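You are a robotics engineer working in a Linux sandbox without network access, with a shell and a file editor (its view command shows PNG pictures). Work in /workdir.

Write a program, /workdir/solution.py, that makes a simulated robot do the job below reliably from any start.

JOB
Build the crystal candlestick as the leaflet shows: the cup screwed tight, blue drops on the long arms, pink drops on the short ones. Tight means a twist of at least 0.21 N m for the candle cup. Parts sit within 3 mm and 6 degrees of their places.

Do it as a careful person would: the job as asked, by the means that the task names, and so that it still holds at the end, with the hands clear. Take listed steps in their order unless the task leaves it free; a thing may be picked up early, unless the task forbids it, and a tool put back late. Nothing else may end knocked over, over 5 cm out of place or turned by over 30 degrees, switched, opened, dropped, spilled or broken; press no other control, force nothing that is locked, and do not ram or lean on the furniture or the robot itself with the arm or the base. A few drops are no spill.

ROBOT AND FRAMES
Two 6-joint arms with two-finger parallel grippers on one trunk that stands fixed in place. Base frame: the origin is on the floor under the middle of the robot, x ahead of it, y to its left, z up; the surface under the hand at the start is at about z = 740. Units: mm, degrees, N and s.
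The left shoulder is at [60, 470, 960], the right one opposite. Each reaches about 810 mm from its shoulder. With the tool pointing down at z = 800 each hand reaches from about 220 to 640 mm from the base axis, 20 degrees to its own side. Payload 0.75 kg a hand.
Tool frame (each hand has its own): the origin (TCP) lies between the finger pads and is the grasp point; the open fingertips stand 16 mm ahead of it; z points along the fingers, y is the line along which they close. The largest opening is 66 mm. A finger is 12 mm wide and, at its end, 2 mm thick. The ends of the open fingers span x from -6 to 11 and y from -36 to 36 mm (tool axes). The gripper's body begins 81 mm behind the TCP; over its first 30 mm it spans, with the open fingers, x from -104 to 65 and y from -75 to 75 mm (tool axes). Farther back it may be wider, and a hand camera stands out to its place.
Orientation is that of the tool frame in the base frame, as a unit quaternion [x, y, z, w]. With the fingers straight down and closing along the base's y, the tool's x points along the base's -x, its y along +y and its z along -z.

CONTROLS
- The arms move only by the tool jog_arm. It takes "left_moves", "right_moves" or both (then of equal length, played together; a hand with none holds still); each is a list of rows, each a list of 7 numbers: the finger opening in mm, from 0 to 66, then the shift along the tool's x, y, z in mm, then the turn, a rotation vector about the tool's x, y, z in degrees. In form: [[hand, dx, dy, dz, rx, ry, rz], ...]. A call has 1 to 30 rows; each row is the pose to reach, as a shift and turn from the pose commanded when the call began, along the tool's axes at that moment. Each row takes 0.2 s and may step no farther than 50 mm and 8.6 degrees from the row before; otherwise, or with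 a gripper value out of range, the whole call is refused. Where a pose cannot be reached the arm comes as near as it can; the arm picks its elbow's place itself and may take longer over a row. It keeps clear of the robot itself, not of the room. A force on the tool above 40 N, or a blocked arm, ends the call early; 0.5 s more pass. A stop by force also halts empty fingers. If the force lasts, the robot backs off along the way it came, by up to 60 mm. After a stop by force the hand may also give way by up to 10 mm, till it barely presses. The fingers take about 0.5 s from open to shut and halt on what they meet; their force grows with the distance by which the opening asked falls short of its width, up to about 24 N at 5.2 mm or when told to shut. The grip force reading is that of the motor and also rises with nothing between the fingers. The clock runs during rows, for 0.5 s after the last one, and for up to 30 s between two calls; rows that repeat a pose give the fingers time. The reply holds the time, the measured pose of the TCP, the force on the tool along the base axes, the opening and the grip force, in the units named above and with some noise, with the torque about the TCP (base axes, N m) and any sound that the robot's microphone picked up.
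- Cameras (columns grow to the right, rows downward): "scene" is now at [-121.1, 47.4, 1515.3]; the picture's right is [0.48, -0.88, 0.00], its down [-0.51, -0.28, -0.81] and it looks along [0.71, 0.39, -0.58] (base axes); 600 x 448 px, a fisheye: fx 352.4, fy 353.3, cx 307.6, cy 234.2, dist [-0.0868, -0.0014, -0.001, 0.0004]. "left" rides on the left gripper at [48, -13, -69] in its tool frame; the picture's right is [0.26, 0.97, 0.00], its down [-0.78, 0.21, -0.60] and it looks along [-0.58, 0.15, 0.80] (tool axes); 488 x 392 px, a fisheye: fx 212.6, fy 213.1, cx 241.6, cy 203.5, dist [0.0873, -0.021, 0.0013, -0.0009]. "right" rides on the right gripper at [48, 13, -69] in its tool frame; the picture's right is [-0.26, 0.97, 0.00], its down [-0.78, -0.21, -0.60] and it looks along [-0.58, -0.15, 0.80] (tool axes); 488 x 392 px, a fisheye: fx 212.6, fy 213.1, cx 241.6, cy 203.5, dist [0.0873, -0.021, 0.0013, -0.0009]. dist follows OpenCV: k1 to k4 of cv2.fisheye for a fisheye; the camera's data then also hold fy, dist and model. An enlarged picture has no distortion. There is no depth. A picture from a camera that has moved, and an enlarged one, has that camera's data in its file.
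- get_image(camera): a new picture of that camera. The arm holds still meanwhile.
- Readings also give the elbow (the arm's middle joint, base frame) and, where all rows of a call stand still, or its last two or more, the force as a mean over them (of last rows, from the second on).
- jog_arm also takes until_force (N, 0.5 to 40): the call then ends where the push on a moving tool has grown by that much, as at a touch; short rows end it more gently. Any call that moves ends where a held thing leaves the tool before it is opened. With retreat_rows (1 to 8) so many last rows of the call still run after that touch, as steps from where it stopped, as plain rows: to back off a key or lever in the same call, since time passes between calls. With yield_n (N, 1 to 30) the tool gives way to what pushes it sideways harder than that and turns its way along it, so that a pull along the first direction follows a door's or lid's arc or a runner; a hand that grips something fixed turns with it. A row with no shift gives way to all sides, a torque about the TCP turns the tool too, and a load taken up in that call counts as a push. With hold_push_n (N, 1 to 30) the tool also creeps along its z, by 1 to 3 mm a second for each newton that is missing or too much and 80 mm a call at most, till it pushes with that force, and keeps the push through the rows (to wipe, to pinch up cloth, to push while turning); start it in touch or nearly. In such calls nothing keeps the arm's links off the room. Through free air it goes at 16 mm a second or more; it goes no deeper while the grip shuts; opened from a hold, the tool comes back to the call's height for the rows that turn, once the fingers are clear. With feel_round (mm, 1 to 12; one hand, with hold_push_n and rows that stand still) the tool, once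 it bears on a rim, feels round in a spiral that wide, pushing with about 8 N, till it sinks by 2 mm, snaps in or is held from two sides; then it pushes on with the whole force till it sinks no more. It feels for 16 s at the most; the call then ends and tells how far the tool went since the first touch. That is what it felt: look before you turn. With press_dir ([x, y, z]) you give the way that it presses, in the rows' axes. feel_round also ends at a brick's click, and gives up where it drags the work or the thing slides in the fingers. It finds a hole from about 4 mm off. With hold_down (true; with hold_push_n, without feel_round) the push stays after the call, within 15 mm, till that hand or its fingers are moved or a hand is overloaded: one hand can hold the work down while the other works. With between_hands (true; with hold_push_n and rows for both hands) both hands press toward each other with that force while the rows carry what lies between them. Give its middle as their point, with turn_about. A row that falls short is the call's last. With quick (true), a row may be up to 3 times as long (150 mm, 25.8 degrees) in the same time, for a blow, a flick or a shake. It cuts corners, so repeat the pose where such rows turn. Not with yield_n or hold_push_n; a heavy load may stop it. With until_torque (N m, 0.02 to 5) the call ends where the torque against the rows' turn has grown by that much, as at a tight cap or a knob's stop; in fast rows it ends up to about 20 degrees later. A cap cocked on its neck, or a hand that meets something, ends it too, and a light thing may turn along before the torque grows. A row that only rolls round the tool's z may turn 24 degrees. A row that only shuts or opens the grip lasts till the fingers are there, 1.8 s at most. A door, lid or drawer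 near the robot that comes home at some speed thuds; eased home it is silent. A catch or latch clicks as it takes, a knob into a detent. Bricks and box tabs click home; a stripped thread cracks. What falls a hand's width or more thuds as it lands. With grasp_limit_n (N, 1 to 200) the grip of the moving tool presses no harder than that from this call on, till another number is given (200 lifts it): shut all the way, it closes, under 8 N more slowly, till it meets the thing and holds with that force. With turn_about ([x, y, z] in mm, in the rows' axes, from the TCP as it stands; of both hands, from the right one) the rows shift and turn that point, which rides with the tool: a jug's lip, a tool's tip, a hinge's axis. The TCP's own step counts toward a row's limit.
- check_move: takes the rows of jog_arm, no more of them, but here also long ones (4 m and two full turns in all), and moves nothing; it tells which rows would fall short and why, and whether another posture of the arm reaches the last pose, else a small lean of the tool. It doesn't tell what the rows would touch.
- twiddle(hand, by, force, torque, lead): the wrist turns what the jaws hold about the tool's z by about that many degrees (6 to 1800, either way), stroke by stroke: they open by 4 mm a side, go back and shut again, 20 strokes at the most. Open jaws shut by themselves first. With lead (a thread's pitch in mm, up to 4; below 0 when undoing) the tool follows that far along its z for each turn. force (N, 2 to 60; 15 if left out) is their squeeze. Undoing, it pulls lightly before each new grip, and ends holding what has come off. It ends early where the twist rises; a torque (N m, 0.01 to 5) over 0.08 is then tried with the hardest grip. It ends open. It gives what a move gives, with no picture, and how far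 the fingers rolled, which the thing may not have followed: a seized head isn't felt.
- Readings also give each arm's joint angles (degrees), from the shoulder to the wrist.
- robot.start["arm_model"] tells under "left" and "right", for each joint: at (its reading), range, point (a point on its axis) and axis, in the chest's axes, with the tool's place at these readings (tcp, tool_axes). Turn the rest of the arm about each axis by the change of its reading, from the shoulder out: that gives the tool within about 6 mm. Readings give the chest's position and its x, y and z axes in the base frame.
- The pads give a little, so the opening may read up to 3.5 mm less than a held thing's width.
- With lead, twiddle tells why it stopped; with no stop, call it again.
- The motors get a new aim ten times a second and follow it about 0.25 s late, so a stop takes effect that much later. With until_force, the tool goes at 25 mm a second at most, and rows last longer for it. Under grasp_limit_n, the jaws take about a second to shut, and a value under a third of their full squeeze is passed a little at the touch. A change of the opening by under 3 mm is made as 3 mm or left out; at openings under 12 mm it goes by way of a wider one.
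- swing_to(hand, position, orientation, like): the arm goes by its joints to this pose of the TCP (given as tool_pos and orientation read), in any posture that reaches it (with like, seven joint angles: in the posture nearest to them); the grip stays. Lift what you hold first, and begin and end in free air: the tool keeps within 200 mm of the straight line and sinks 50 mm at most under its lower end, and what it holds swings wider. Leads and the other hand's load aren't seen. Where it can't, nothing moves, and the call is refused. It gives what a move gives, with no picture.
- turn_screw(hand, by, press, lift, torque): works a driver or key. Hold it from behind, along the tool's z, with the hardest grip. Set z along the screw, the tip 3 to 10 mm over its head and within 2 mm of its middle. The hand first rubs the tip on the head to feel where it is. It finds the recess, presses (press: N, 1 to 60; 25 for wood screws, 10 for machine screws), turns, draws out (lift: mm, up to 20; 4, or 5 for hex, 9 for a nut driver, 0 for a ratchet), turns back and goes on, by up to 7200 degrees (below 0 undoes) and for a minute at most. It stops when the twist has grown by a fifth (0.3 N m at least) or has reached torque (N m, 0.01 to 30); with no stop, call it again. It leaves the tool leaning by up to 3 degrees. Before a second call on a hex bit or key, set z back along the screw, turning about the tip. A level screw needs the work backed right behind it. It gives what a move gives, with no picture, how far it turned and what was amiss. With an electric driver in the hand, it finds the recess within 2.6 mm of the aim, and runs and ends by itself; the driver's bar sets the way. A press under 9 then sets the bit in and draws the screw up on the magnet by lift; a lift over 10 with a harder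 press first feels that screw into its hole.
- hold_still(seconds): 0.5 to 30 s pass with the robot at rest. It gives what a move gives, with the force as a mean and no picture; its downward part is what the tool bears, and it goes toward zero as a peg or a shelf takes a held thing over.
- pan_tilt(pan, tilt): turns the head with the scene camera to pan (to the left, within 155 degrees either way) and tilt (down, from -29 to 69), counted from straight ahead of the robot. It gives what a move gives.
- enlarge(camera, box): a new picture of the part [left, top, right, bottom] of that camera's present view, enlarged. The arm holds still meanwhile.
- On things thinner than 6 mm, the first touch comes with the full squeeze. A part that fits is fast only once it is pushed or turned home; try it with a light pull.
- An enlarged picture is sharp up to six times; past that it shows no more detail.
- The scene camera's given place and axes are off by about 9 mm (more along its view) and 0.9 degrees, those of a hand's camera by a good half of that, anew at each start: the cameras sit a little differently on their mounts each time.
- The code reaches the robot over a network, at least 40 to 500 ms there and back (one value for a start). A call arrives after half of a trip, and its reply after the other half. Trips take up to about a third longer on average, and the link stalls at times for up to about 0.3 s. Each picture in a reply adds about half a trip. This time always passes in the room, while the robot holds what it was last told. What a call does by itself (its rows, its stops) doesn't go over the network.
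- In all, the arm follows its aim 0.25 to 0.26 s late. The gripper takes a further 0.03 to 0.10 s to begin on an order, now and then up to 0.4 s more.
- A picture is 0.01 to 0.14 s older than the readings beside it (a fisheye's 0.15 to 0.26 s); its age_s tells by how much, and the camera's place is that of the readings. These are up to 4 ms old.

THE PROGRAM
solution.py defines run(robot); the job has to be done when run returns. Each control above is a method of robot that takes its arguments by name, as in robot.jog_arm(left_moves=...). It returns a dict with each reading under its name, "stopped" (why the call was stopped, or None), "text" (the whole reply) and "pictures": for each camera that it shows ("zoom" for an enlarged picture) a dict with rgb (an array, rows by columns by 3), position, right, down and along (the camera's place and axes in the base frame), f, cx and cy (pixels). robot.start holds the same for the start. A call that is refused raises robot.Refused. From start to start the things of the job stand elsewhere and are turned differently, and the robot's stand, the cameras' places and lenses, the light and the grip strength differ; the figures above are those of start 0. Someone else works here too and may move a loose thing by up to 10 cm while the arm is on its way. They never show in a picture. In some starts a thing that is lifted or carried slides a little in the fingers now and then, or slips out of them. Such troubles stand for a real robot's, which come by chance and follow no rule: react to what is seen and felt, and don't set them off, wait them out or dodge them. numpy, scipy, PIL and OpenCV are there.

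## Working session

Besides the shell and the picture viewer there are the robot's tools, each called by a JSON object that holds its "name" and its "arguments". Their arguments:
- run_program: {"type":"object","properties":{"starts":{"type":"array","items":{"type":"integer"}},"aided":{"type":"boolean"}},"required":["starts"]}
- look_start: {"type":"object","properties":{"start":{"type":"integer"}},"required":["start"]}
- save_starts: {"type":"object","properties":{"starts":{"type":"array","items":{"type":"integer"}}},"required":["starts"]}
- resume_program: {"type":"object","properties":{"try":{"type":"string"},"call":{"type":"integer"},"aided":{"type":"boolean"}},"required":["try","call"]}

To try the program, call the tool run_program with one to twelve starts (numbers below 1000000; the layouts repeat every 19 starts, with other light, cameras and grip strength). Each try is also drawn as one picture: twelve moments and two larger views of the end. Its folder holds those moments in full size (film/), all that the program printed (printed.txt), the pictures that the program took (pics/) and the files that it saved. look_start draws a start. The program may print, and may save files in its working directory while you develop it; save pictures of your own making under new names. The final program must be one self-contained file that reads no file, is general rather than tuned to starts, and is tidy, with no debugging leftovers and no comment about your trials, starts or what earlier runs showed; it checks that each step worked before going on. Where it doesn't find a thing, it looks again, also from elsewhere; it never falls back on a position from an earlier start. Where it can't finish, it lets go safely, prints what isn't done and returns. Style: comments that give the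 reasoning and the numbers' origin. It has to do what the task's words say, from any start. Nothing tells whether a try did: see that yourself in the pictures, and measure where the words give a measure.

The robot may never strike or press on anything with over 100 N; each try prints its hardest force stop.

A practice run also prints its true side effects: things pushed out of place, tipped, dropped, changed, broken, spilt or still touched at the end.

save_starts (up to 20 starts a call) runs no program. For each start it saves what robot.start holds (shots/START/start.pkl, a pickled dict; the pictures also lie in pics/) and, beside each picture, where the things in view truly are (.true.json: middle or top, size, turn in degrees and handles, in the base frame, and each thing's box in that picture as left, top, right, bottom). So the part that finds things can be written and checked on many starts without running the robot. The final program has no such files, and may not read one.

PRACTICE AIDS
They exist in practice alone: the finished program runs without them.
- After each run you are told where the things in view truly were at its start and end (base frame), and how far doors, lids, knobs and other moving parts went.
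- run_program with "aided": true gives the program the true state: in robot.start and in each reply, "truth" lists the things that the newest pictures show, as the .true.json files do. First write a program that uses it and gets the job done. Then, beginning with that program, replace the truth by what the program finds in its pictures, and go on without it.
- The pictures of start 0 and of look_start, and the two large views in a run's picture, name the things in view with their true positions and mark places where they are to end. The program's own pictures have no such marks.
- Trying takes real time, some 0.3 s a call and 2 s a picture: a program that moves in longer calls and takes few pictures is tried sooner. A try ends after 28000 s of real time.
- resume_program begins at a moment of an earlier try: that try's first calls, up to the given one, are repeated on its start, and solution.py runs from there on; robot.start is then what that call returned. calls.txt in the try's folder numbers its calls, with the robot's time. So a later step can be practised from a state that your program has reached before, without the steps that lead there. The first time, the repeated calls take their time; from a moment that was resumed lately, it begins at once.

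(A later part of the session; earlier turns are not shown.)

```bash
cd /workdir && ls && wc -l src/*.py
```

```text
build.py
dev
mont.py
pics
runs
shots
solution.py
src
start0
sub.py
  147 src/a_head.py
  127 src/b_shapes.py
  214 src/c_see.py
  275 src/d_world.py
  121 src/e_survey.py
  208 src/f_hand.py
  141 src/g_plan.py
   53 src/z_dbg.py
 1286 total
```

```bash
cd /workdir && cat src/a_head.py src/b_shapes.py
```

```text
"""Builds the crystal candlestick of the leaflet.

The arms' readings are off by millimetres and degrees, so nothing is taken on trust: the outlines
of the parts are fitted in enlarged pictures, and one Kalman filter learns from these fits where
the parts are and how arms and cameras differ from their readings. All lengths are in mm and all
angles in radians, unless multiplied by DEG.
"""
import itertools

import cv2
import numpy as np
from scipy.spatial import ConvexHull
from scipy.spatial.transform import Rotation

DEG = np.pi / 180
TABLE = 740.0
X, Y, Z = np.eye(3)
SIDES = ('left', 'right')


class Setback(Exception):
    """A step did not work out; the message says what was seen or felt."""


# ---------------------------------------------------------------- frames

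def turn(vector):
    return cv2.Rodrigues(np.asarray(vector, float))[0]


def frame(place=(0, 0, 0), axes=np.eye(3)):
    pose = np.eye(4)
    pose[:3, :3], pose[:3, 3] = axes, place
    return pose


def inverse(pose):
    return frame(-pose[:3, 3] @ pose[:3, :3], pose[:3, :3].T)


def carry(pose, points):
    return np.asarray(points, float) @ pose[:3, :3].T + pose[:3, 3]


def shifted(pose, shift):
    return frame(pose[:3, 3] + shift, pose[:3, :3])


def nudged(pose, twist):
    """The pose shifted by twist[:3] and turned by twist[3:] about its own origin."""
    return frame(pose[:3, 3] + twist[:3], turn(twist[3:]) @ pose[:3, :3])


def between(first, second):
    """The twist that nudges the first pose into the second."""
    spin = Rotation.from_matrix(second[:3, :3] @ first[:3, :3].T).as_rotvec()
    return np.r_[second[:3, 3] - first[:3, 3], spin]


def upright(place, yaw=0.0):
    return frame(place, turn(yaw * Z))


def heading(vector):
    return np.arctan2(vector[1], vector[0])


def level(angle):
    return np.array([np.cos(angle), np.sin(angle), 0.0])


def wrapped(angle, period=2 * np.pi):
    return (angle + period / 2) % period - period / 2


def lean_of(pose):
    return np.arccos(np.clip(pose[2, 2], -1, 1))


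def tool_axes(yaw, tilt):
    """Fingers closing level and leaning by tilt toward the heading yaw, the camera behind them."""
    return turn(yaw * Z) @ turn(-tilt * Y) @ np.diag([-1.0, 1.0, -1.0])


def lever(point, axes=np.eye(3)):
    """Maps a twist about this point, along these axes, to the same twist about the origin."""
    matrix = np.zeros((6, 6))
    matrix[:3, :3] = matrix[3:, 3:] = axes
    matrix[:3, 3:] = np.cross(point, axes.T).T
    return matrix


def spread(shift, spin):
    """Standard deviations of a twist from mm and degrees, one or three of each."""
    return np.r_[np.ones(3) * shift, np.ones(3) * spin * DEG]


# ---------------------------------------------------------------- arm geometry

# From robot.start["arm_model"]: shoulder to elbow to wrist to TCP. The elbow sits 60 mm off the
# upper arm's line, which bends the zero of two joints by 11.2 degrees.
UPPER_ARM, FOREARM, HAND, ELBOW_BEND = 305.9, 300.0, 199.7, 11.22 * DEG
SHOULDER = {'left': np.array([60.0, 470.0, 960.0]), 'right': np.array([60.0, -470.0, 960.0])}
MIRROR = {'left': -1, 'right': 1}
# The joints' ranges less a margin. The wrist stays bent, because its two rolls line up at zero.
JOINT_LOW = np.array([-120, -95, 14, -100, 14, -168]) * DEG
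JOINT_HIGH = np.array([120, 67, 150, 100, 120, 168]) * DEG


def forward(side, q):
    """The tool's pose, and a point on and the direction of each joint's axis."""
    sign, shoulder = MIRROR[side], SHOULDER[side]
    upper = turn(sign * q[0] * Z) @ turn((q[1] + ELBOW_BEND) * Y)
    elbow = shoulder + UPPER_ARM * upper[:, 2]
    fore = upper @ turn((q[2] - ELBOW_BEND) * Y) @ turn(sign * q[3] * Z)
    wrist = elbow + FOREARM * fore[:, 2]
    tool = fore @ turn(q[4] * Y) @ turn(sign * q[5] * Z)
    points = np.array([shoulder, shoulder, elbow, wrist, wrist, wrist])
    axes = np.array([sign * Z, upper[:, 1], upper[:, 1], sign * fore[:, 2], fore[:, 1],
                     sign * tool[:, 2]])
    return frame(wrist + HAND * tool[:, 2], tool), points, axes


def joints_for(side, pose):
    """Joint angles, elbow up, for this pose; beyond its reach the elbow comes out straight."""
    sign = MIRROR[side]
    wrist = pose[:3, 3] - HAND * pose[:3, 2] - SHOULDER[side]
    bend = np.arccos(np.clip((wrist @ wrist - UPPER_ARM ** 2 - FOREARM ** 2)
                             / (2 * UPPER_ARM * FOREARM), -1, 1))
    pitch = (np.arctan2(np.hypot(wrist[0], wrist[1]), wrist[2])
             - np.arctan2(FOREARM * np.sin(bend), UPPER_ARM + FOREARM * np.cos(bend)))
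    rest = (turn(heading(wrist) * Z) @ turn((pitch + bend) * Y)).T @ pose[:3, :3]
    return np.array([sign * heading(wrist), pitch - ELBOW_BEND, bend + ELBOW_BEND,
                     sign * heading(rest[:, 2]), np.arccos(np.clip(rest[2, 2], -1, 1)),
                     sign * np.arctan2(rest[2, 1], -rest[2, 0])])


def gravity_load(tool, points, axes, payload=0.0):
    """Rough weight torque on each joint in N m, for links of about 1 kg each."""
    masses = ((1.0, (points[0] + points[2]) / 2, 2), (1.0, (points[2] + points[3]) / 2, 3),
              (1.0, carry(tool, [10, 0, -110]), 6), (payload, tool[:3, 3], 6))
    load = np.zeros(6)
    for mass, centre, count in masses:
        load[:count] -= 0.00981 * mass * np.cross(axes, centre - points)[:count, 2]
    return load


# ---------------------------------------------------------------- shapes
# Measured in enlarged pictures. A part's origin is the middle of its underside.

class Piece:
    """A convex solid of one colour. Its true edges may lie `rough` off, as rounded ones do."""

    def __init__(self, colour, corners, rough=0.05):
        self.colour, self.rough, self.corners = colour, rough, np.asarray(corners, float)
        self.planes = np.unique(ConvexHull(self.corners).equations.round(5), axis=0)
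        self.centre = self.corners.mean(0)
        self.radius = np.linalg.norm(self.corners - self.centre, axis=1).max()

    def entry(self, eye, rays):
        """How far along each ray, in ray lengths, it enters the piece; infinite if it misses."""
        rate = rays @ self.planes[:, :3].T + 1e-12
        meet = -(self.planes[:, :3] @ eye + self.planes[:, 3]) / rate
        enter = np.where(rate < 0, meet, -np.inf).max(1)
        leave = np.where(rate > 0, meet, np.inf).min(1)
        return np.where((enter < leave) & (leave > 0), enter, np.inf)

    def distance(self, points):
        """A lower bound of each point's distance; negative inside."""
        return (points @ self.planes[:, :3].T + self.planes[:, 3]).max(-1)


def lathe(profile, sides=24):
    return np.array([radius * level(2 * np.pi * k / sides) + height * Z
                     for radius, height in profile for k in range(sides)])


def block(xs, ys, zs):
    return np.array(list(itertools.product(xs, ys, zs)), float)


STEM_TOP, KEY_TOP, CROWN_SEAT, COLLAR_TOP = 153.0, 145.0, 129.0, 31.0
HUB_HEIGHT, RING_RADIUS, WIRE = 16.0, 10.0, 1.15
ARM_LENGTH = {'blue': 84.0, 'pink': 62.0}
DROP_HEIGHT = {'blue': 82.0, 'pink': 60.0}
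DROP_PITCH, DROP_FOOTING = 46.0, 8.0    # a holder's holes: their spacing and their floor


def crown_pieces():
    pieces = [Piece('gold', lathe([(11.5, 0), (11.5, 15.3), (10.8, HUB_HEIGHT)]))]
    for k in range(8):
        end, width = ARM_LENGTH['pink' if k % 2 else 'blue'], (-1.4, 1.4)
        for xs, zs in (((11, end), (0, 3)), ((end - 3, end), (3, 8)),
                       ((end - 16, end - 13), (3, 7))):
            pieces.append(Piece('gold', block(xs, width, zs) @ turn(k * 45 * DEG * Z).T))
    return pieces


def drop_pieces(colour):
    """The prism, its cap and the ring, which stands in the y-z plane."""
    top = DROP_HEIGHT[colour]
    pieces = [Piece(colour, lathe([(1, 0), (6.8, 10), (6.8, top - 28), (4.2, top - 25.7)], 12),
                    rough=0.25),
              Piece('gold', lathe([(4.2, top - 25.7), (1.7, top - 19.5)], 12))]
    section = lathe([(WIRE, 0)], 8) + (RING_RADIUS - WIRE) * Y
    for k in range(16):
        ends = np.vstack([section @ turn(step * np.pi / 8 * X).T for step in (k, k + 1)])
        pieces.append(Piece('gold', ends + (top - RING_RADIUS) * Z))
    return pieces


SHAPES = {
    'foot': [Piece('dark', block((-50, 50), (-50, 50), (0, 21)), rough=0.8),
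             Piece('gold', lathe([(18, 21), (18, 24), (10, COLLAR_TOP)]), rough=0.6),
             Piece('gold', lathe([(4.4, COLLAR_TOP), (4.4, 130)], 16)),
             Piece('gold', block((-3.1, 3.1), (-3.1, 3.1), (130, KEY_TOP))),
             Piece('gold', lathe([(2.65, KEY_TOP), (2.65, STEM_TOP - 0.5)], 16))],
    # The beads have 12 and 10 facets; these are their mean radii.
    'round bead': [Piece('purple', lathe([(13.3, 0), (19.8, 5.1), (23.7, 15), (23.7, 26.5),
                                          (19.7, 35.8), (11.9, 42)]), rough=0.3)],
    'long bead': [Piece('teal', lathe([(9.6, 0), (13.7, 7.6), (16.7, 22.5), (16.7, 33),
                                       (13.6, 47.5), (9.3, 56)]), rough=0.3)],
    'crown': crown_pieces(),
    'cup': [Piece('gold', lathe([(9.5, 0), (9.5, 9.5)])),
            Piece('gold', lathe([(10.2, 9.5), (15.1, 14), (15.1, 31)]))],
    'candle': [Piece('red', lathe([(10.5, 0), (10.5, 61), (4, 68)]))],
    'blue': drop_pieces('blue'),
    'pink': drop_pieces('pink'),
    'holder': [Piece('wood', block((-95, 95), (-22, 22), (0, 26)))],
}
HOLES = [frame([(k - 1.5) * DROP_PITCH, 0, DROP_FOOTING]) for k in range(4)]
for _colour, _height in DROP_HEIGHT.items():
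    # From afar, a full holder is known by the four prisms that stick out of it.
    _prism = lathe([(6.8, 26 - DROP_FOOTING), (6.8, _height - 28), (4.2, _height - 25.7)], 12)
    SHAPES[_colour + ' row'] = [Piece(_colour, carry(hole, _prism), rough=0.5) for hole in HOLES]


def surface_points(pieces, spacing=8.0):
    """Points all over a shape, to keep the hand away from."""
    points = []
    for piece in pieces:
        grid = block(*(np.linspace(low, high, int((high - low) / spacing) + 2)
                       for low, high in zip(piece.corners.min(0), piece.corners.max(0))))
        points += [piece.corners, grid[abs(piece.distance(grid)) < 2]]
    points = np.vstack(points)
    return points[np.unique(np.round(points / 6), axis=0, return_index=True)[1]]


SURFACES = {kind: surface_points(pieces) for kind, pieces in SHAPES.items()}
HULLS = {kind: Piece('hull', points) for kind, points in SURFACES.items()}
RADIUS = {kind: np.hypot(points[:, 0], points[:, 1]).max() for kind, points in SURFACES.items()}

# One finger in the tool frame, y counted outward from its pad: the tapering tip, and the arch
# behind it, which only hides things and bumps into them.
FINGER_TIP = np.vstack([block((-2.4, 7.5), (0, 2), [16]),
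                        [[-16.4, 3.9, -25], [12.2, 3.9, -25], [-7.4, 20, -25], [15.9, 19.7, -25]]])
FINGER_ARCH = np.vstack([FINGER_TIP[4:], block((-24, 24), (4, 40), (-50, -81))])
FINGERS = {sign: [Piece('finger', FINGER_TIP * [1, sign, 1]),
                  Piece('finger', FINGER_ARCH * [1, sign, 1])] for sign in (-1, 1)}
# The gripper's body as the manual gives it, and the camera that stands out from it.
HAND_BODY = [Piece('finger', block((-104, 65), (-75, 75), (-81, -111))),
             Piece('finger', block((-104, 75), (-75, 75), (-111, -230))),
             Piece('finger', block((30, 72), (-36, 36), (-60, -111)))]


# The robot's own platform, which juts out toward the table.
PLATFORM = Piece('finger', block((-400, 180), (-700, 700), (600, 838)))


def finger_solids(tool, opening):
    return [(piece, tool @ frame(sign * opening / 2 * Y))
            for sign, pieces in FINGERS.items() for piece in pieces]
```

```bash
cd /workdir && cat src/c_see.py src/d_world.py
```

```text
# ---------------------------------------------------------------- pictures

# Hue, half its range (degrees) and the saturation from which a colour counts fully, once the
# picture is divided by the table's colour.
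COLOURS = {'gold': (40, 24, 0.5), 'purple': (280, 36, 0.28), 'teal': (190, 24, 0.28),
           'blue': (205, 28, 0.35), 'pink': (344, 22, 0.42), 'red': (2, 17, 0.55)}


def table_colour(rgb):
    """The commonest colour among the brighter pixels, which is the table's."""
    pixels = cv2.resize(rgb, (80, 80), interpolation=cv2.INTER_AREA).reshape(-1, 3) + 1.0
    pixels = pixels[pixels[:, 1] >= np.percentile(pixels[:, 1], 50)]
    tint = pixels / pixels[:, 1:2]
    centre = np.median(tint, axis=0)
    for width in (0.1, 0.05, 0.03):
        weight = np.exp(-0.5 * ((tint - centre) ** 2).sum(1) / width ** 2) + 1e-12
        centre = weight @ tint / weight.sum()
    return centre


def camera_pose(data):
    axes = np.array([data['right'], data['down'], data['along']], float).T
    return frame(data['position'], Rotation.from_matrix(axes).as_matrix())


def fisheye_pixels(data, points):
    """Where points given in the camera's axes lie in its plain picture."""
    off_axis = np.hypot(points[:, 0], points[:, 1]) + 1e-9
    angle = np.arctan2(off_axis, points[:, 2])
    bent = angle * np.polyval(np.r_[data['dist'][::-1], 1], angle ** 2)
    return ([data['cx'], data['cy']]
            + points[:, :2] * (bent / off_axis)[:, None] * [data['f'], data['fy']])


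def sample(image, pixels):
    pixels = np.asarray(pixels, np.float32)
    return cv2.remap(image, pixels[..., 0], pixels[..., 1], cv2.INTER_LINEAR,
                     borderMode=cv2.BORDER_REPLICATE)


class Picture:
    """An enlarged picture, scaled so that the lit table is about 1 in all three colours."""

    def __init__(self, camera, data, white):
        self.camera, self.given = camera, camera_pose(data)
        self.focal, self.middle = data['f'], np.array([data['cx'], data['cy']])
        rgb = (data['rgb'] / white).astype(np.float32)
        self.rgb = rgb / max(float(np.percentile(rgb[::4, ::4, 1], 85)), 20.0)
        self.size = np.array(rgb.shape[1::-1])
        self.hsv = cv2.cvtColor(cv2.GaussianBlur(self.rgb, (0, 0), 0.8) + 0.02, cv2.COLOR_RGB2HSV)
        self.cache = {}

    def project(self, points):
        """Pixels of points given in the camera's axes."""
        return self.middle + self.focal * points[..., :2] / np.maximum(points[..., 2:], 1.0)

    def inside(self, pixels, border=4):
        return ((pixels >= border) & (pixels < self.size - border)).all(-1)

    def mask(self, colour):
        """From 0 to 1, how much each pixel has this colour."""
        if colour not in self.cache:
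            hue, saturation, value = cv2.split(self.hsv)
            if colour in COLOURS:
                middle, width, full = COLOURS[colour]
                mask = (np.clip((width - abs(wrapped(hue - middle, 360))) / 8, 0, 1)
                        * np.clip(2 * saturation / full - 1, 0, 1))
            else:
                mask = np.clip((0.62 - value) / 0.25, 0, 1) * np.clip(3 - 5 * saturation, 0, 1)
            self.cache[colour] = mask.astype(np.float32)
        return self.cache[colour]

    def slope(self, colour, blur):
        """The blurred mask's gradient, of length 1 at a clean edge."""
        if (colour, blur) not in self.cache:
            soft = cv2.GaussianBlur(self.mask(colour), (0, 0), blur)
            self.cache[colour, blur] = cv2.merge(
                [cv2.Sobel(soft, -1, dx, 1 - dx, scale=np.hypot(blur, 0.8) * 2.5 / 8)
                 for dx in (1, 0)])
        return self.cache[colour, blur]


class Outline:
    """Points along the visible outline of some solids, all given in the camera's axes."""

    def __init__(self, picture, solids, others, pivot, keep=None):
        self.picture = picture
        found = [self.trace(piece, pose) for piece, pose in solids]
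        self.points, self.normals = (np.vstack([part[k] for part in found]) for k in (0, 1))
        counts = [len(part[0]) for part in found]
        self.colours = np.repeat([piece.colour for piece, _ in solids], counts)
        rough = np.repeat([piece.rough for piece, _ in solids], counts)
        self.blur = np.hypot(0.6, rough * picture.focal / self.points[:, 2])    # pixels
        self.pixels = picture.project(self.points)
        self.select(picture.inside(self.pixels) & (self.points[:, 2] > 20))
        if keep:
            self.select(keep(self.points))
        self.select(~self.hidden(solids + others))
        # How each pixel moves under a twist of the solids about the pivot.
        x, y, z = self.points.T
        by_shift = picture.focal * np.array([[1 / z, 0 * z, -x / z ** 2],
                                             [0 * z, 1 / z, -y / z ** 2]]).transpose(2, 0, 1)
        by_spin = np.cross((self.points - pivot)[:, None], by_shift)
        self.motion = np.concatenate([by_shift, by_spin], axis=2)
        self.across = np.einsum('ni,nij->nj', self.normals, self.motion)

    def __len__(self):
        return len(self.points)

    def select(self, chosen):
        for name in ('points', 'normals', 'colours', 'blur', 'pixels'):
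            setattr(self, name, getattr(self, name)[chosen])

    def trace(self, piece, pose, spacing=4.0):
        """Evenly spaced points round one solid's silhouette, with their outward normals."""
        corners = carry(pose, piece.corners)
        pixels = self.picture.project(corners)
        hull = cv2.convexHull(pixels.astype(np.float32), returnPoints=False)[:, 0]
        ahead = np.roll(hull, -1)
        edges = pixels[ahead] - pixels[hull]
        lengths = np.hypot(*edges.T) + 1e-9
        run = np.r_[0, np.cumsum(lengths)]
        stops = np.arange(spacing / 2, run[-1], max(spacing, run[-1] / 600))
        k = np.searchsorted(run, stops) - 1
        share = ((stops - run[k]) / lengths[k])[:, None]
        first, second = corners[hull[k]], corners[ahead[k]]
        # Even steps in the picture are even steps in the inverse of depth.
        near, far = (1 - share) / np.maximum(first[:, 2:], 1), share / np.maximum(second[:, 2:], 1)
        return (near * first + far * second) / (near + far), edges[k, ::-1] * [1, -1] / lengths[k, None]

    def hidden(self, solids):
        """Points with something in front of them, or with their own colour just outside."""
        outside = (self.pixels + 2 * self.normals - self.picture.middle) / self.picture.focal
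        rays = np.c_[outside, np.ones(len(self))] * self.points[:, 2:]
        ways = rays / np.linalg.norm(rays, axis=1, keepdims=True)
        hidden = np.zeros(len(self), bool)
        for piece, pose in solids:
            centre = carry(pose, piece.centre)
            near = np.flatnonzero(centre @ centre - (ways @ centre) ** 2 < piece.radius ** 2)
            if len(near):
                depth = piece.entry(-pose[:3, 3] @ pose[:3, :3], rays[near] @ pose[:3, :3])
                hidden[near] |= (depth < 1) | (np.isfinite(depth) & (self.colours[near] == piece.colour))
        return hidden

    def search(self, doubt, random):
        """The twist within this covariance that lays the outline best on its colours' borders.

        Random twists are scored on ever sharper masks, each round breeding from the best.
        """
        some = random.permutation(len(self))[:130]
        pixels, normals, colours = self.pixels[some], self.normals[some], self.colours[some]

        def score(twists, blur):
            moved = pixels + np.einsum('nij,hj->hni', self.motion[some], twists, optimize=True)
            slopes = [(sample(self.picture.slope(colour, blur), moved[:, colours == colour])
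                       * normals[colours == colour]).sum(2) for colour in sorted(set(colours))]
            return np.clip(-np.hstack(slopes), -0.3, 0.7).mean(1)

        reach = np.sqrt(np.trace(self.across.T @ self.across @ doubt) / len(self))
        blurs = [blur for blur in (12, 8, 5, 3, 2) if blur < reach / 1.5] + [1.2]
        return self.breed(np.zeros(6), 2 * doubt, doubt, blurs, score, random)

    def settle(self, now, doubt, random, reach=7):
        """The like on edges of any colour, since facets seen at a grazing angle lose theirs."""
        steps, _, fitting = self.profiles(reach)
        fitting = np.sqrt(np.clip(fitting, 0, 0.4)).astype(np.float32)
        rows = np.arange(len(self))

        def score(twists, blur):
            soft = cv2.GaussianBlur(fitting, (13, 1), 2 * blur)
            columns = np.rint(((twists - now) @ self.across.T - steps[0]) * 2).astype(int)
            return 2 * soft[rows, np.clip(columns, 0, len(steps) - 1)].mean(1)

        first = np.linalg.inv(np.linalg.inv(doubt) + self.across.T @ self.across / len(self))
        return self.breed(now, first, doubt, (1.5, 1.0, 0.7), score, random)

    def breed(self, start, step, doubt, blurs, score, random):
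        best, belief = start[None], np.linalg.inv(doubt)
        for blur in blurs:
            twists = np.vstack([best, best[random.integers(len(best), size=900)]
                                + random.standard_normal((900, 6)) @ np.linalg.cholesky(step).T])
            merit = score(twists, blur) - 0.004 * ((twists @ belief) * twists).sum(1)
            best = twists[np.argsort(-merit)[:12]]
            step = np.linalg.inv(belief + self.across.T @ self.across / len(self) * 3 / blur ** 2)
        return best[0]

    def profiles(self, reach):
        """Along each point's normal: the contrast, and the part of it that suits the outline."""
        steps = np.arange(-reach - 2.5, reach + 2.6, 0.5)
        line = self.pixels[:, None] + steps[:, None] * self.normals[:, None]
        sideways = self.normals[:, None, ::-1] * [1, -1]
        shade = sum(sample(self.picture.rgb, line + k * sideways) for k in (-1, 0, 1)) / 3
        own = np.zeros(line.shape[:2])
        for colour in set(self.colours):
            chosen = self.colours == colour
            own[chosen] = sample(self.picture.mask(colour), line[chosen])
        contrast = np.linalg.norm(shade[:, 3:-7] - shade[:, 7:-3], axis=2)
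        return steps[5:-5], contrast, contrast * (0.4 + 0.6 * own[:, :-10]) * (1 - 0.75 * own[:, 10:])

    def edges(self, reach):
        """For each point, how far out the nearest fitting edge lies (pixels) and its strength."""
        steps, contrast, fitting = self.profiles(reach)
        peak = (fitting * np.exp(-0.5 * (steps / reach) ** 2)).argmax(1)
        window = np.clip(peak[:, None] + np.arange(-2, 3), 0, len(steps) - 1)
        weight = np.take_along_axis(contrast, window, 1) ** 3 + 1e-12
        return (weight * steps[window]).sum(1) / weight.sum(1), fitting[np.arange(len(self)), peak]

    def colour_share(self):
        """How much of the band just inside the outline has the right colour."""
        inner = self.pixels[:, None] - self.normals[:, None] * np.array([1.5, 3.0, 8.0])[:, None]
        return sum(sample(self.picture.mask(colour), inner[self.colours == colour]).max(1).sum()
                   for colour in set(self.colours)) / len(self)


# ---------------------------------------------------------------- what is known

# Doubt about a part (mm, degrees) that stands on the table, beyond that about x, y and yaw.
STANDING = spread([0, 0, 0.1], [0.15, 0.15, 0])
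# The share by which a part's size in a picture misleads about its distance: facets, soft edges.
SIZE_DOUBT = {'round bead': 0.02, 'long bead': 0.025, 'blue': 0.02, 'pink': 0.02, 'cup': 0.015,
              'candle': 0.01}
# What the arm's model leaves unexplained; it is new after some 15 degrees of joint travel.
LOCAL_ERROR, LOCAL_SPAN = spread(0.5, 0.2), 15 * DEG


NOWHERE = frame([0, 0, -1000])     # where a part is kept while it can't be found


class Filter:
    """Errors of all poses in one vector, with their covariance."""

    def __init__(self):
        self.x, self.cov = np.zeros(0), np.zeros((0, 0))

    def add(self, doubt):
        slot = slice(len(self.x), len(self.x) + len(doubt))
        self.x, self.cov = np.pad(self.x, (0, len(doubt))), np.pad(self.cov, (0, len(doubt)))
        self.fade(slot, 0, doubt)
        return slot

    def fade(self, slot, kept, doubt):
        """Keeps a share of these errors and adds new doubt to them."""
        self.x[slot] *= kept
        self.cov[slot] *= kept
        self.cov[:, slot] *= kept
        self.cov[slot, slot] += np.diag(np.square(doubt))

    def rates(self, slot, block_of_rates):
        """A 6 by n matrix: the twist about the origin for each unit of error."""
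        rates = np.zeros((6, len(self.x)))
        rates[:, slot] = block_of_rates
        return rates


class Thing:
    """A part: on the table, in a hand (holder) or built in (done)."""

    def __init__(self, errors, kind, pose, doubt):
        self.errors, self.kind, self.slot = errors, kind, errors.add(doubt)
        self.base, self.hand, self.done = pose, None, False

    def put(self, pose, doubt, hand=None):
        """Starts afresh from this pose, given in the base frame or in that of the hand."""
        self.errors.fade(self.slot, 0, doubt)
        self.base, self.hand = pose, hand

    def loosen(self, doubt):
        self.errors.fade(self.slot, 1, doubt)

    @property
    def own(self):
        return nudged(self.base, self.errors.x[self.slot])

    @property
    def pose(self):
        return self.hand.tool @ self.own if self.hand else self.own

    @property
    def place(self):
        return self.pose[:3, 3]

    @property
    def yaw(self):
        return heading(self.pose[:, 0])

    def rates(self):
        if not self.hand:
            return self.errors.rates(self.slot, lever(self.place))
        return (self.hand.tool_rates()
                + self.errors.rates(self.slot, lever(self.place, self.hand.tool[:3, :3])))

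    def solids(self):
        pose = self.pose
        return [(piece, pose) for piece in SHAPES[self.kind]]


class HeadCamera:
    """The scene camera; the manual has it off by 9 mm and 0.9 degrees."""

    def __init__(self, errors, data):
        self.errors, self.name, self.lens = errors, 'scene', data
        self.slot, self.given, self.white = errors.add(spread(8, 0.7)), camera_pose(data), None

    def note(self, given):
        self.given = given

    @property
    def eye(self):
        return nudged(self.given, self.errors.x[self.slot])

    def eye_rates(self):
        return self.errors.rates(self.slot, lever(self.eye[:3, 3]))


class ArmModel:
    """Where an arm's tool and camera truly are for the joint angles q that it reads.

    The errors: each joint's zero and its bending under weight, the shoulder's pose, the camera's
    mount, and a small rest that changes from place to place.
    """

    def __init__(self, errors, side, start):
        self.errors, self.name, self.lens = errors, side, start['pictures'][side]
        self.white, self.payload, self.opening = None, 0.0, start[side + '_grip_width']
        self.q = self.seen_at = joints_for(side, self.pose_in(start))
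        self.mount = inverse(self.pose_in(start)) @ camera_pose(self.lens)
        self.zeros = errors.add(np.array([0.7, 0.7, 0.7, 2.5, 2.5, 2.5]) * DEG)
        self.bending = errors.add(np.array([0, 0.06, 0.12, 0.6, 0.6, 0.6]) * DEG)
        self.shoulder = errors.add(spread(5, 0.5))
        self.local = errors.add(LOCAL_ERROR)
        self.camera = errors.add(spread(3.5, 0.5))

    def pose_in(self, reply):
        return frame(reply[self.name + '_tool_pos'],
                     Rotation.from_quat(reply[self.name + '_orientation']).as_matrix())

    def note(self, given):
        """Takes the joint angles from a picture's camera data, and ages the local error."""
        self.q = joints_for(self.name, given @ inverse(self.mount))
        kept = np.exp(-0.5 * np.sum((self.q - self.seen_at) ** 2) / LOCAL_SPAN ** 2)
        kept = min(kept, 0.98)
        self.errors.fade(self.local, kept, LOCAL_ERROR * np.sqrt(1 - kept ** 2))
        self.seen_at = self.q

    def chain(self, q):
        x, shoulder = self.errors.x, frame(SHOULDER[self.name])
        load = gravity_load(*forward(self.name, q), self.payload)
        tool, points, axes = forward(self.name, q + x[self.zeros] + x[self.bending] * load)
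        moved = nudged(shoulder, x[self.shoulder]) @ inverse(shoulder)
        return nudged(moved @ tool, x[self.local]), carry(moved, points), axes @ moved[:3, :3].T, load

    def tool_at(self, q):
        return self.chain(q)[0]

    def joints_to(self, tool):
        """The readings at which the tool truly has this pose."""
        asked = tool
        for _ in range(4):
            q = joints_for(self.name, asked)
            asked = nudged(asked, between(self.tool_at(q), tool))
        return joints_for(self.name, asked)

    @property
    def tool(self):
        return self.tool_at(self.q)

    @property
    def eye(self):
        return self.tool @ nudged(self.mount, self.errors.x[self.camera])

    def tool_rates(self):
        tool, points, axes, load = self.chain(self.q)
        joints = np.c_[np.cross(points, axes), axes].T
        rates = self.errors.rates(self.zeros, joints)
        rates[:, self.bending] = joints * load
        rates[:, self.shoulder], rates[:, self.local] = lever(points[0]), lever(tool[:3, 3])
        return rates

    def eye_rates(self):
        return self.tool_rates() + self.errors.rates(
            self.camera, lever(self.eye[:3, 3], self.tool[:3, :3]))


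class Fingertips:
    """A hand's own fingertips as something to fit, which tells where its camera sits."""

    kind = 'fingers'

    def __init__(self, hand):
        self.hand, self.rates = hand, hand.tool_rates

    @property
    def pose(self):
        return self.hand.tool

    def solids(self):
        return finger_solids(self.hand.tool, self.hand.opening)[::2]


class World:
    """The parts and the cameras, and the fit that corrects them by a picture."""

    def __init__(self):
        self.errors, self.things, self.arms = Filter(), [], {}
        self.random = np.random.default_rng(0)
        self.clutter = np.zeros((0, 3))

    def add(self, kind, pose, doubt):
        self.things.append(Thing(self.errors, kind, pose, doubt))
        return self.things[-1]

    def all(self, kind):
        return [thing for thing in self.things if thing.kind == kind]

    def obstacles(self, skip=()):
        return np.vstack([self.clutter] + [carry(thing.pose, SURFACES[thing.kind])
                                           for thing in self.things
                                           if thing not in skip and not thing.hand])

    def outline(self, picture, thing, pivot, extra):
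        """The thing's outline as now expected, nudged by a further twist about the pivot."""
        view = inverse(picture.camera.eye)
        centre = carry(view @ thing.pose, pivot)
        moved = nudged(frame(centre), extra) @ frame(-centre) @ view
        others = [solid for other in self.things if other is not thing for solid in other.solids()]
        others, keep = others + [(PLATFORM, np.eye(4))], None
        if thing.kind == 'fingers':
            # Only the foremost 30 mm of a finger are as straight as its model.
            def keep(points):
                return abs(carry(inverse(view @ thing.pose), points)[:, 2] - 1) < 17
        else:
            others += [solid for arm in self.arms.values()
                       for solid in finger_solids(arm.tool, arm.opening)]
        return Outline(picture, [(piece, moved @ pose) for piece, pose in thing.solids()],
                       [(piece, view @ pose) for piece, pose in others], centre, keep)

    def fit(self, picture, thing, least=0.5):
        """Corrects everything by the thing's outline, if at least that share of it is found.

        This is an iterated Kalman update. What the picture tells is the twist of the thing against
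        the camera; a little of it is put down to the picture alone (extra).
        """
        errors, camera = self.errors, picture.camera
        before, extra = errors.x.copy(), np.zeros(6)
        pivot = np.zeros(3) if thing.kind == 'fingers' else HULLS[thing.kind].centre
        found = 0.0
        for stage in ('search', 'settle', 3, 2.5):
            outline = self.outline(picture, thing, pivot, extra)
            if len(outline) < 20:
                found = 0.0
                break
            eye, centre = camera.eye, carry(thing.pose, pivot)
            rates = np.linalg.solve(lever(centre, eye[:3, :3]), thing.rates() - camera.eye_rates())
            ray = np.r_[carry(inverse(eye), centre), 0, 0, 0]
            own_doubt = (np.diag(spread(0.05 + 0.0003 * ray[2], 0.15) ** 2)
                         + np.outer(ray, ray) * SIZE_DOUBT.get(thing.kind, 0.003) ** 2)
            doubt = rates @ errors.cov @ rates.T + own_doubt
            now = rates @ (errors.x - before) + extra
            if stage == 'search':
                twist = outline.search(doubt, self.random)
            elif stage == 'settle':
                twist = outline.settle(now, doubt, self.random)
            else:
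                offset, contrast = outline.edges(stage)
                miss = offset
                for _ in range(5):
                    # Neighbouring points err alike, so a whole outline counts as 40 at most.
                    weight = (np.clip(contrast / 0.15, 0, 1) ** 2 * min(1, 40 / len(outline))
                              / (outline.blur * (1 + (miss / 2.5 / outline.blur) ** 2)) ** 2)
                    told = outline.across.T * weight @ outline.across
                    twist = np.linalg.solve(np.linalg.inv(doubt) + told,
                                            outline.across.T @ (weight * offset) + told @ now)
                    miss = offset - outline.across @ (twist - now)
                found = np.average((abs(miss) < 2 * outline.blur) & (contrast > 0.04),
                                   weights=1 / outline.blur)
            pull = np.linalg.solve(doubt, twist)
            errors.x, extra = before + errors.cov @ rates.T @ pull, own_doubt @ pull
        share = outline.colour_share() if found else 0.0
        good = found >= least and share >= 0.5 and pull @ twist < 40
        DBG.fit(picture, thing, outline, found, good, locals())  #D
        if not good:
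            errors.x = before
            return 0.0
        gain = errors.cov @ rates.T
        errors.cov = errors.cov - gain @ np.linalg.solve(np.eye(6) + told @ doubt, told) @ gain.T
        errors.cov = (errors.cov + errors.cov.T) / 2
        return found * share
```

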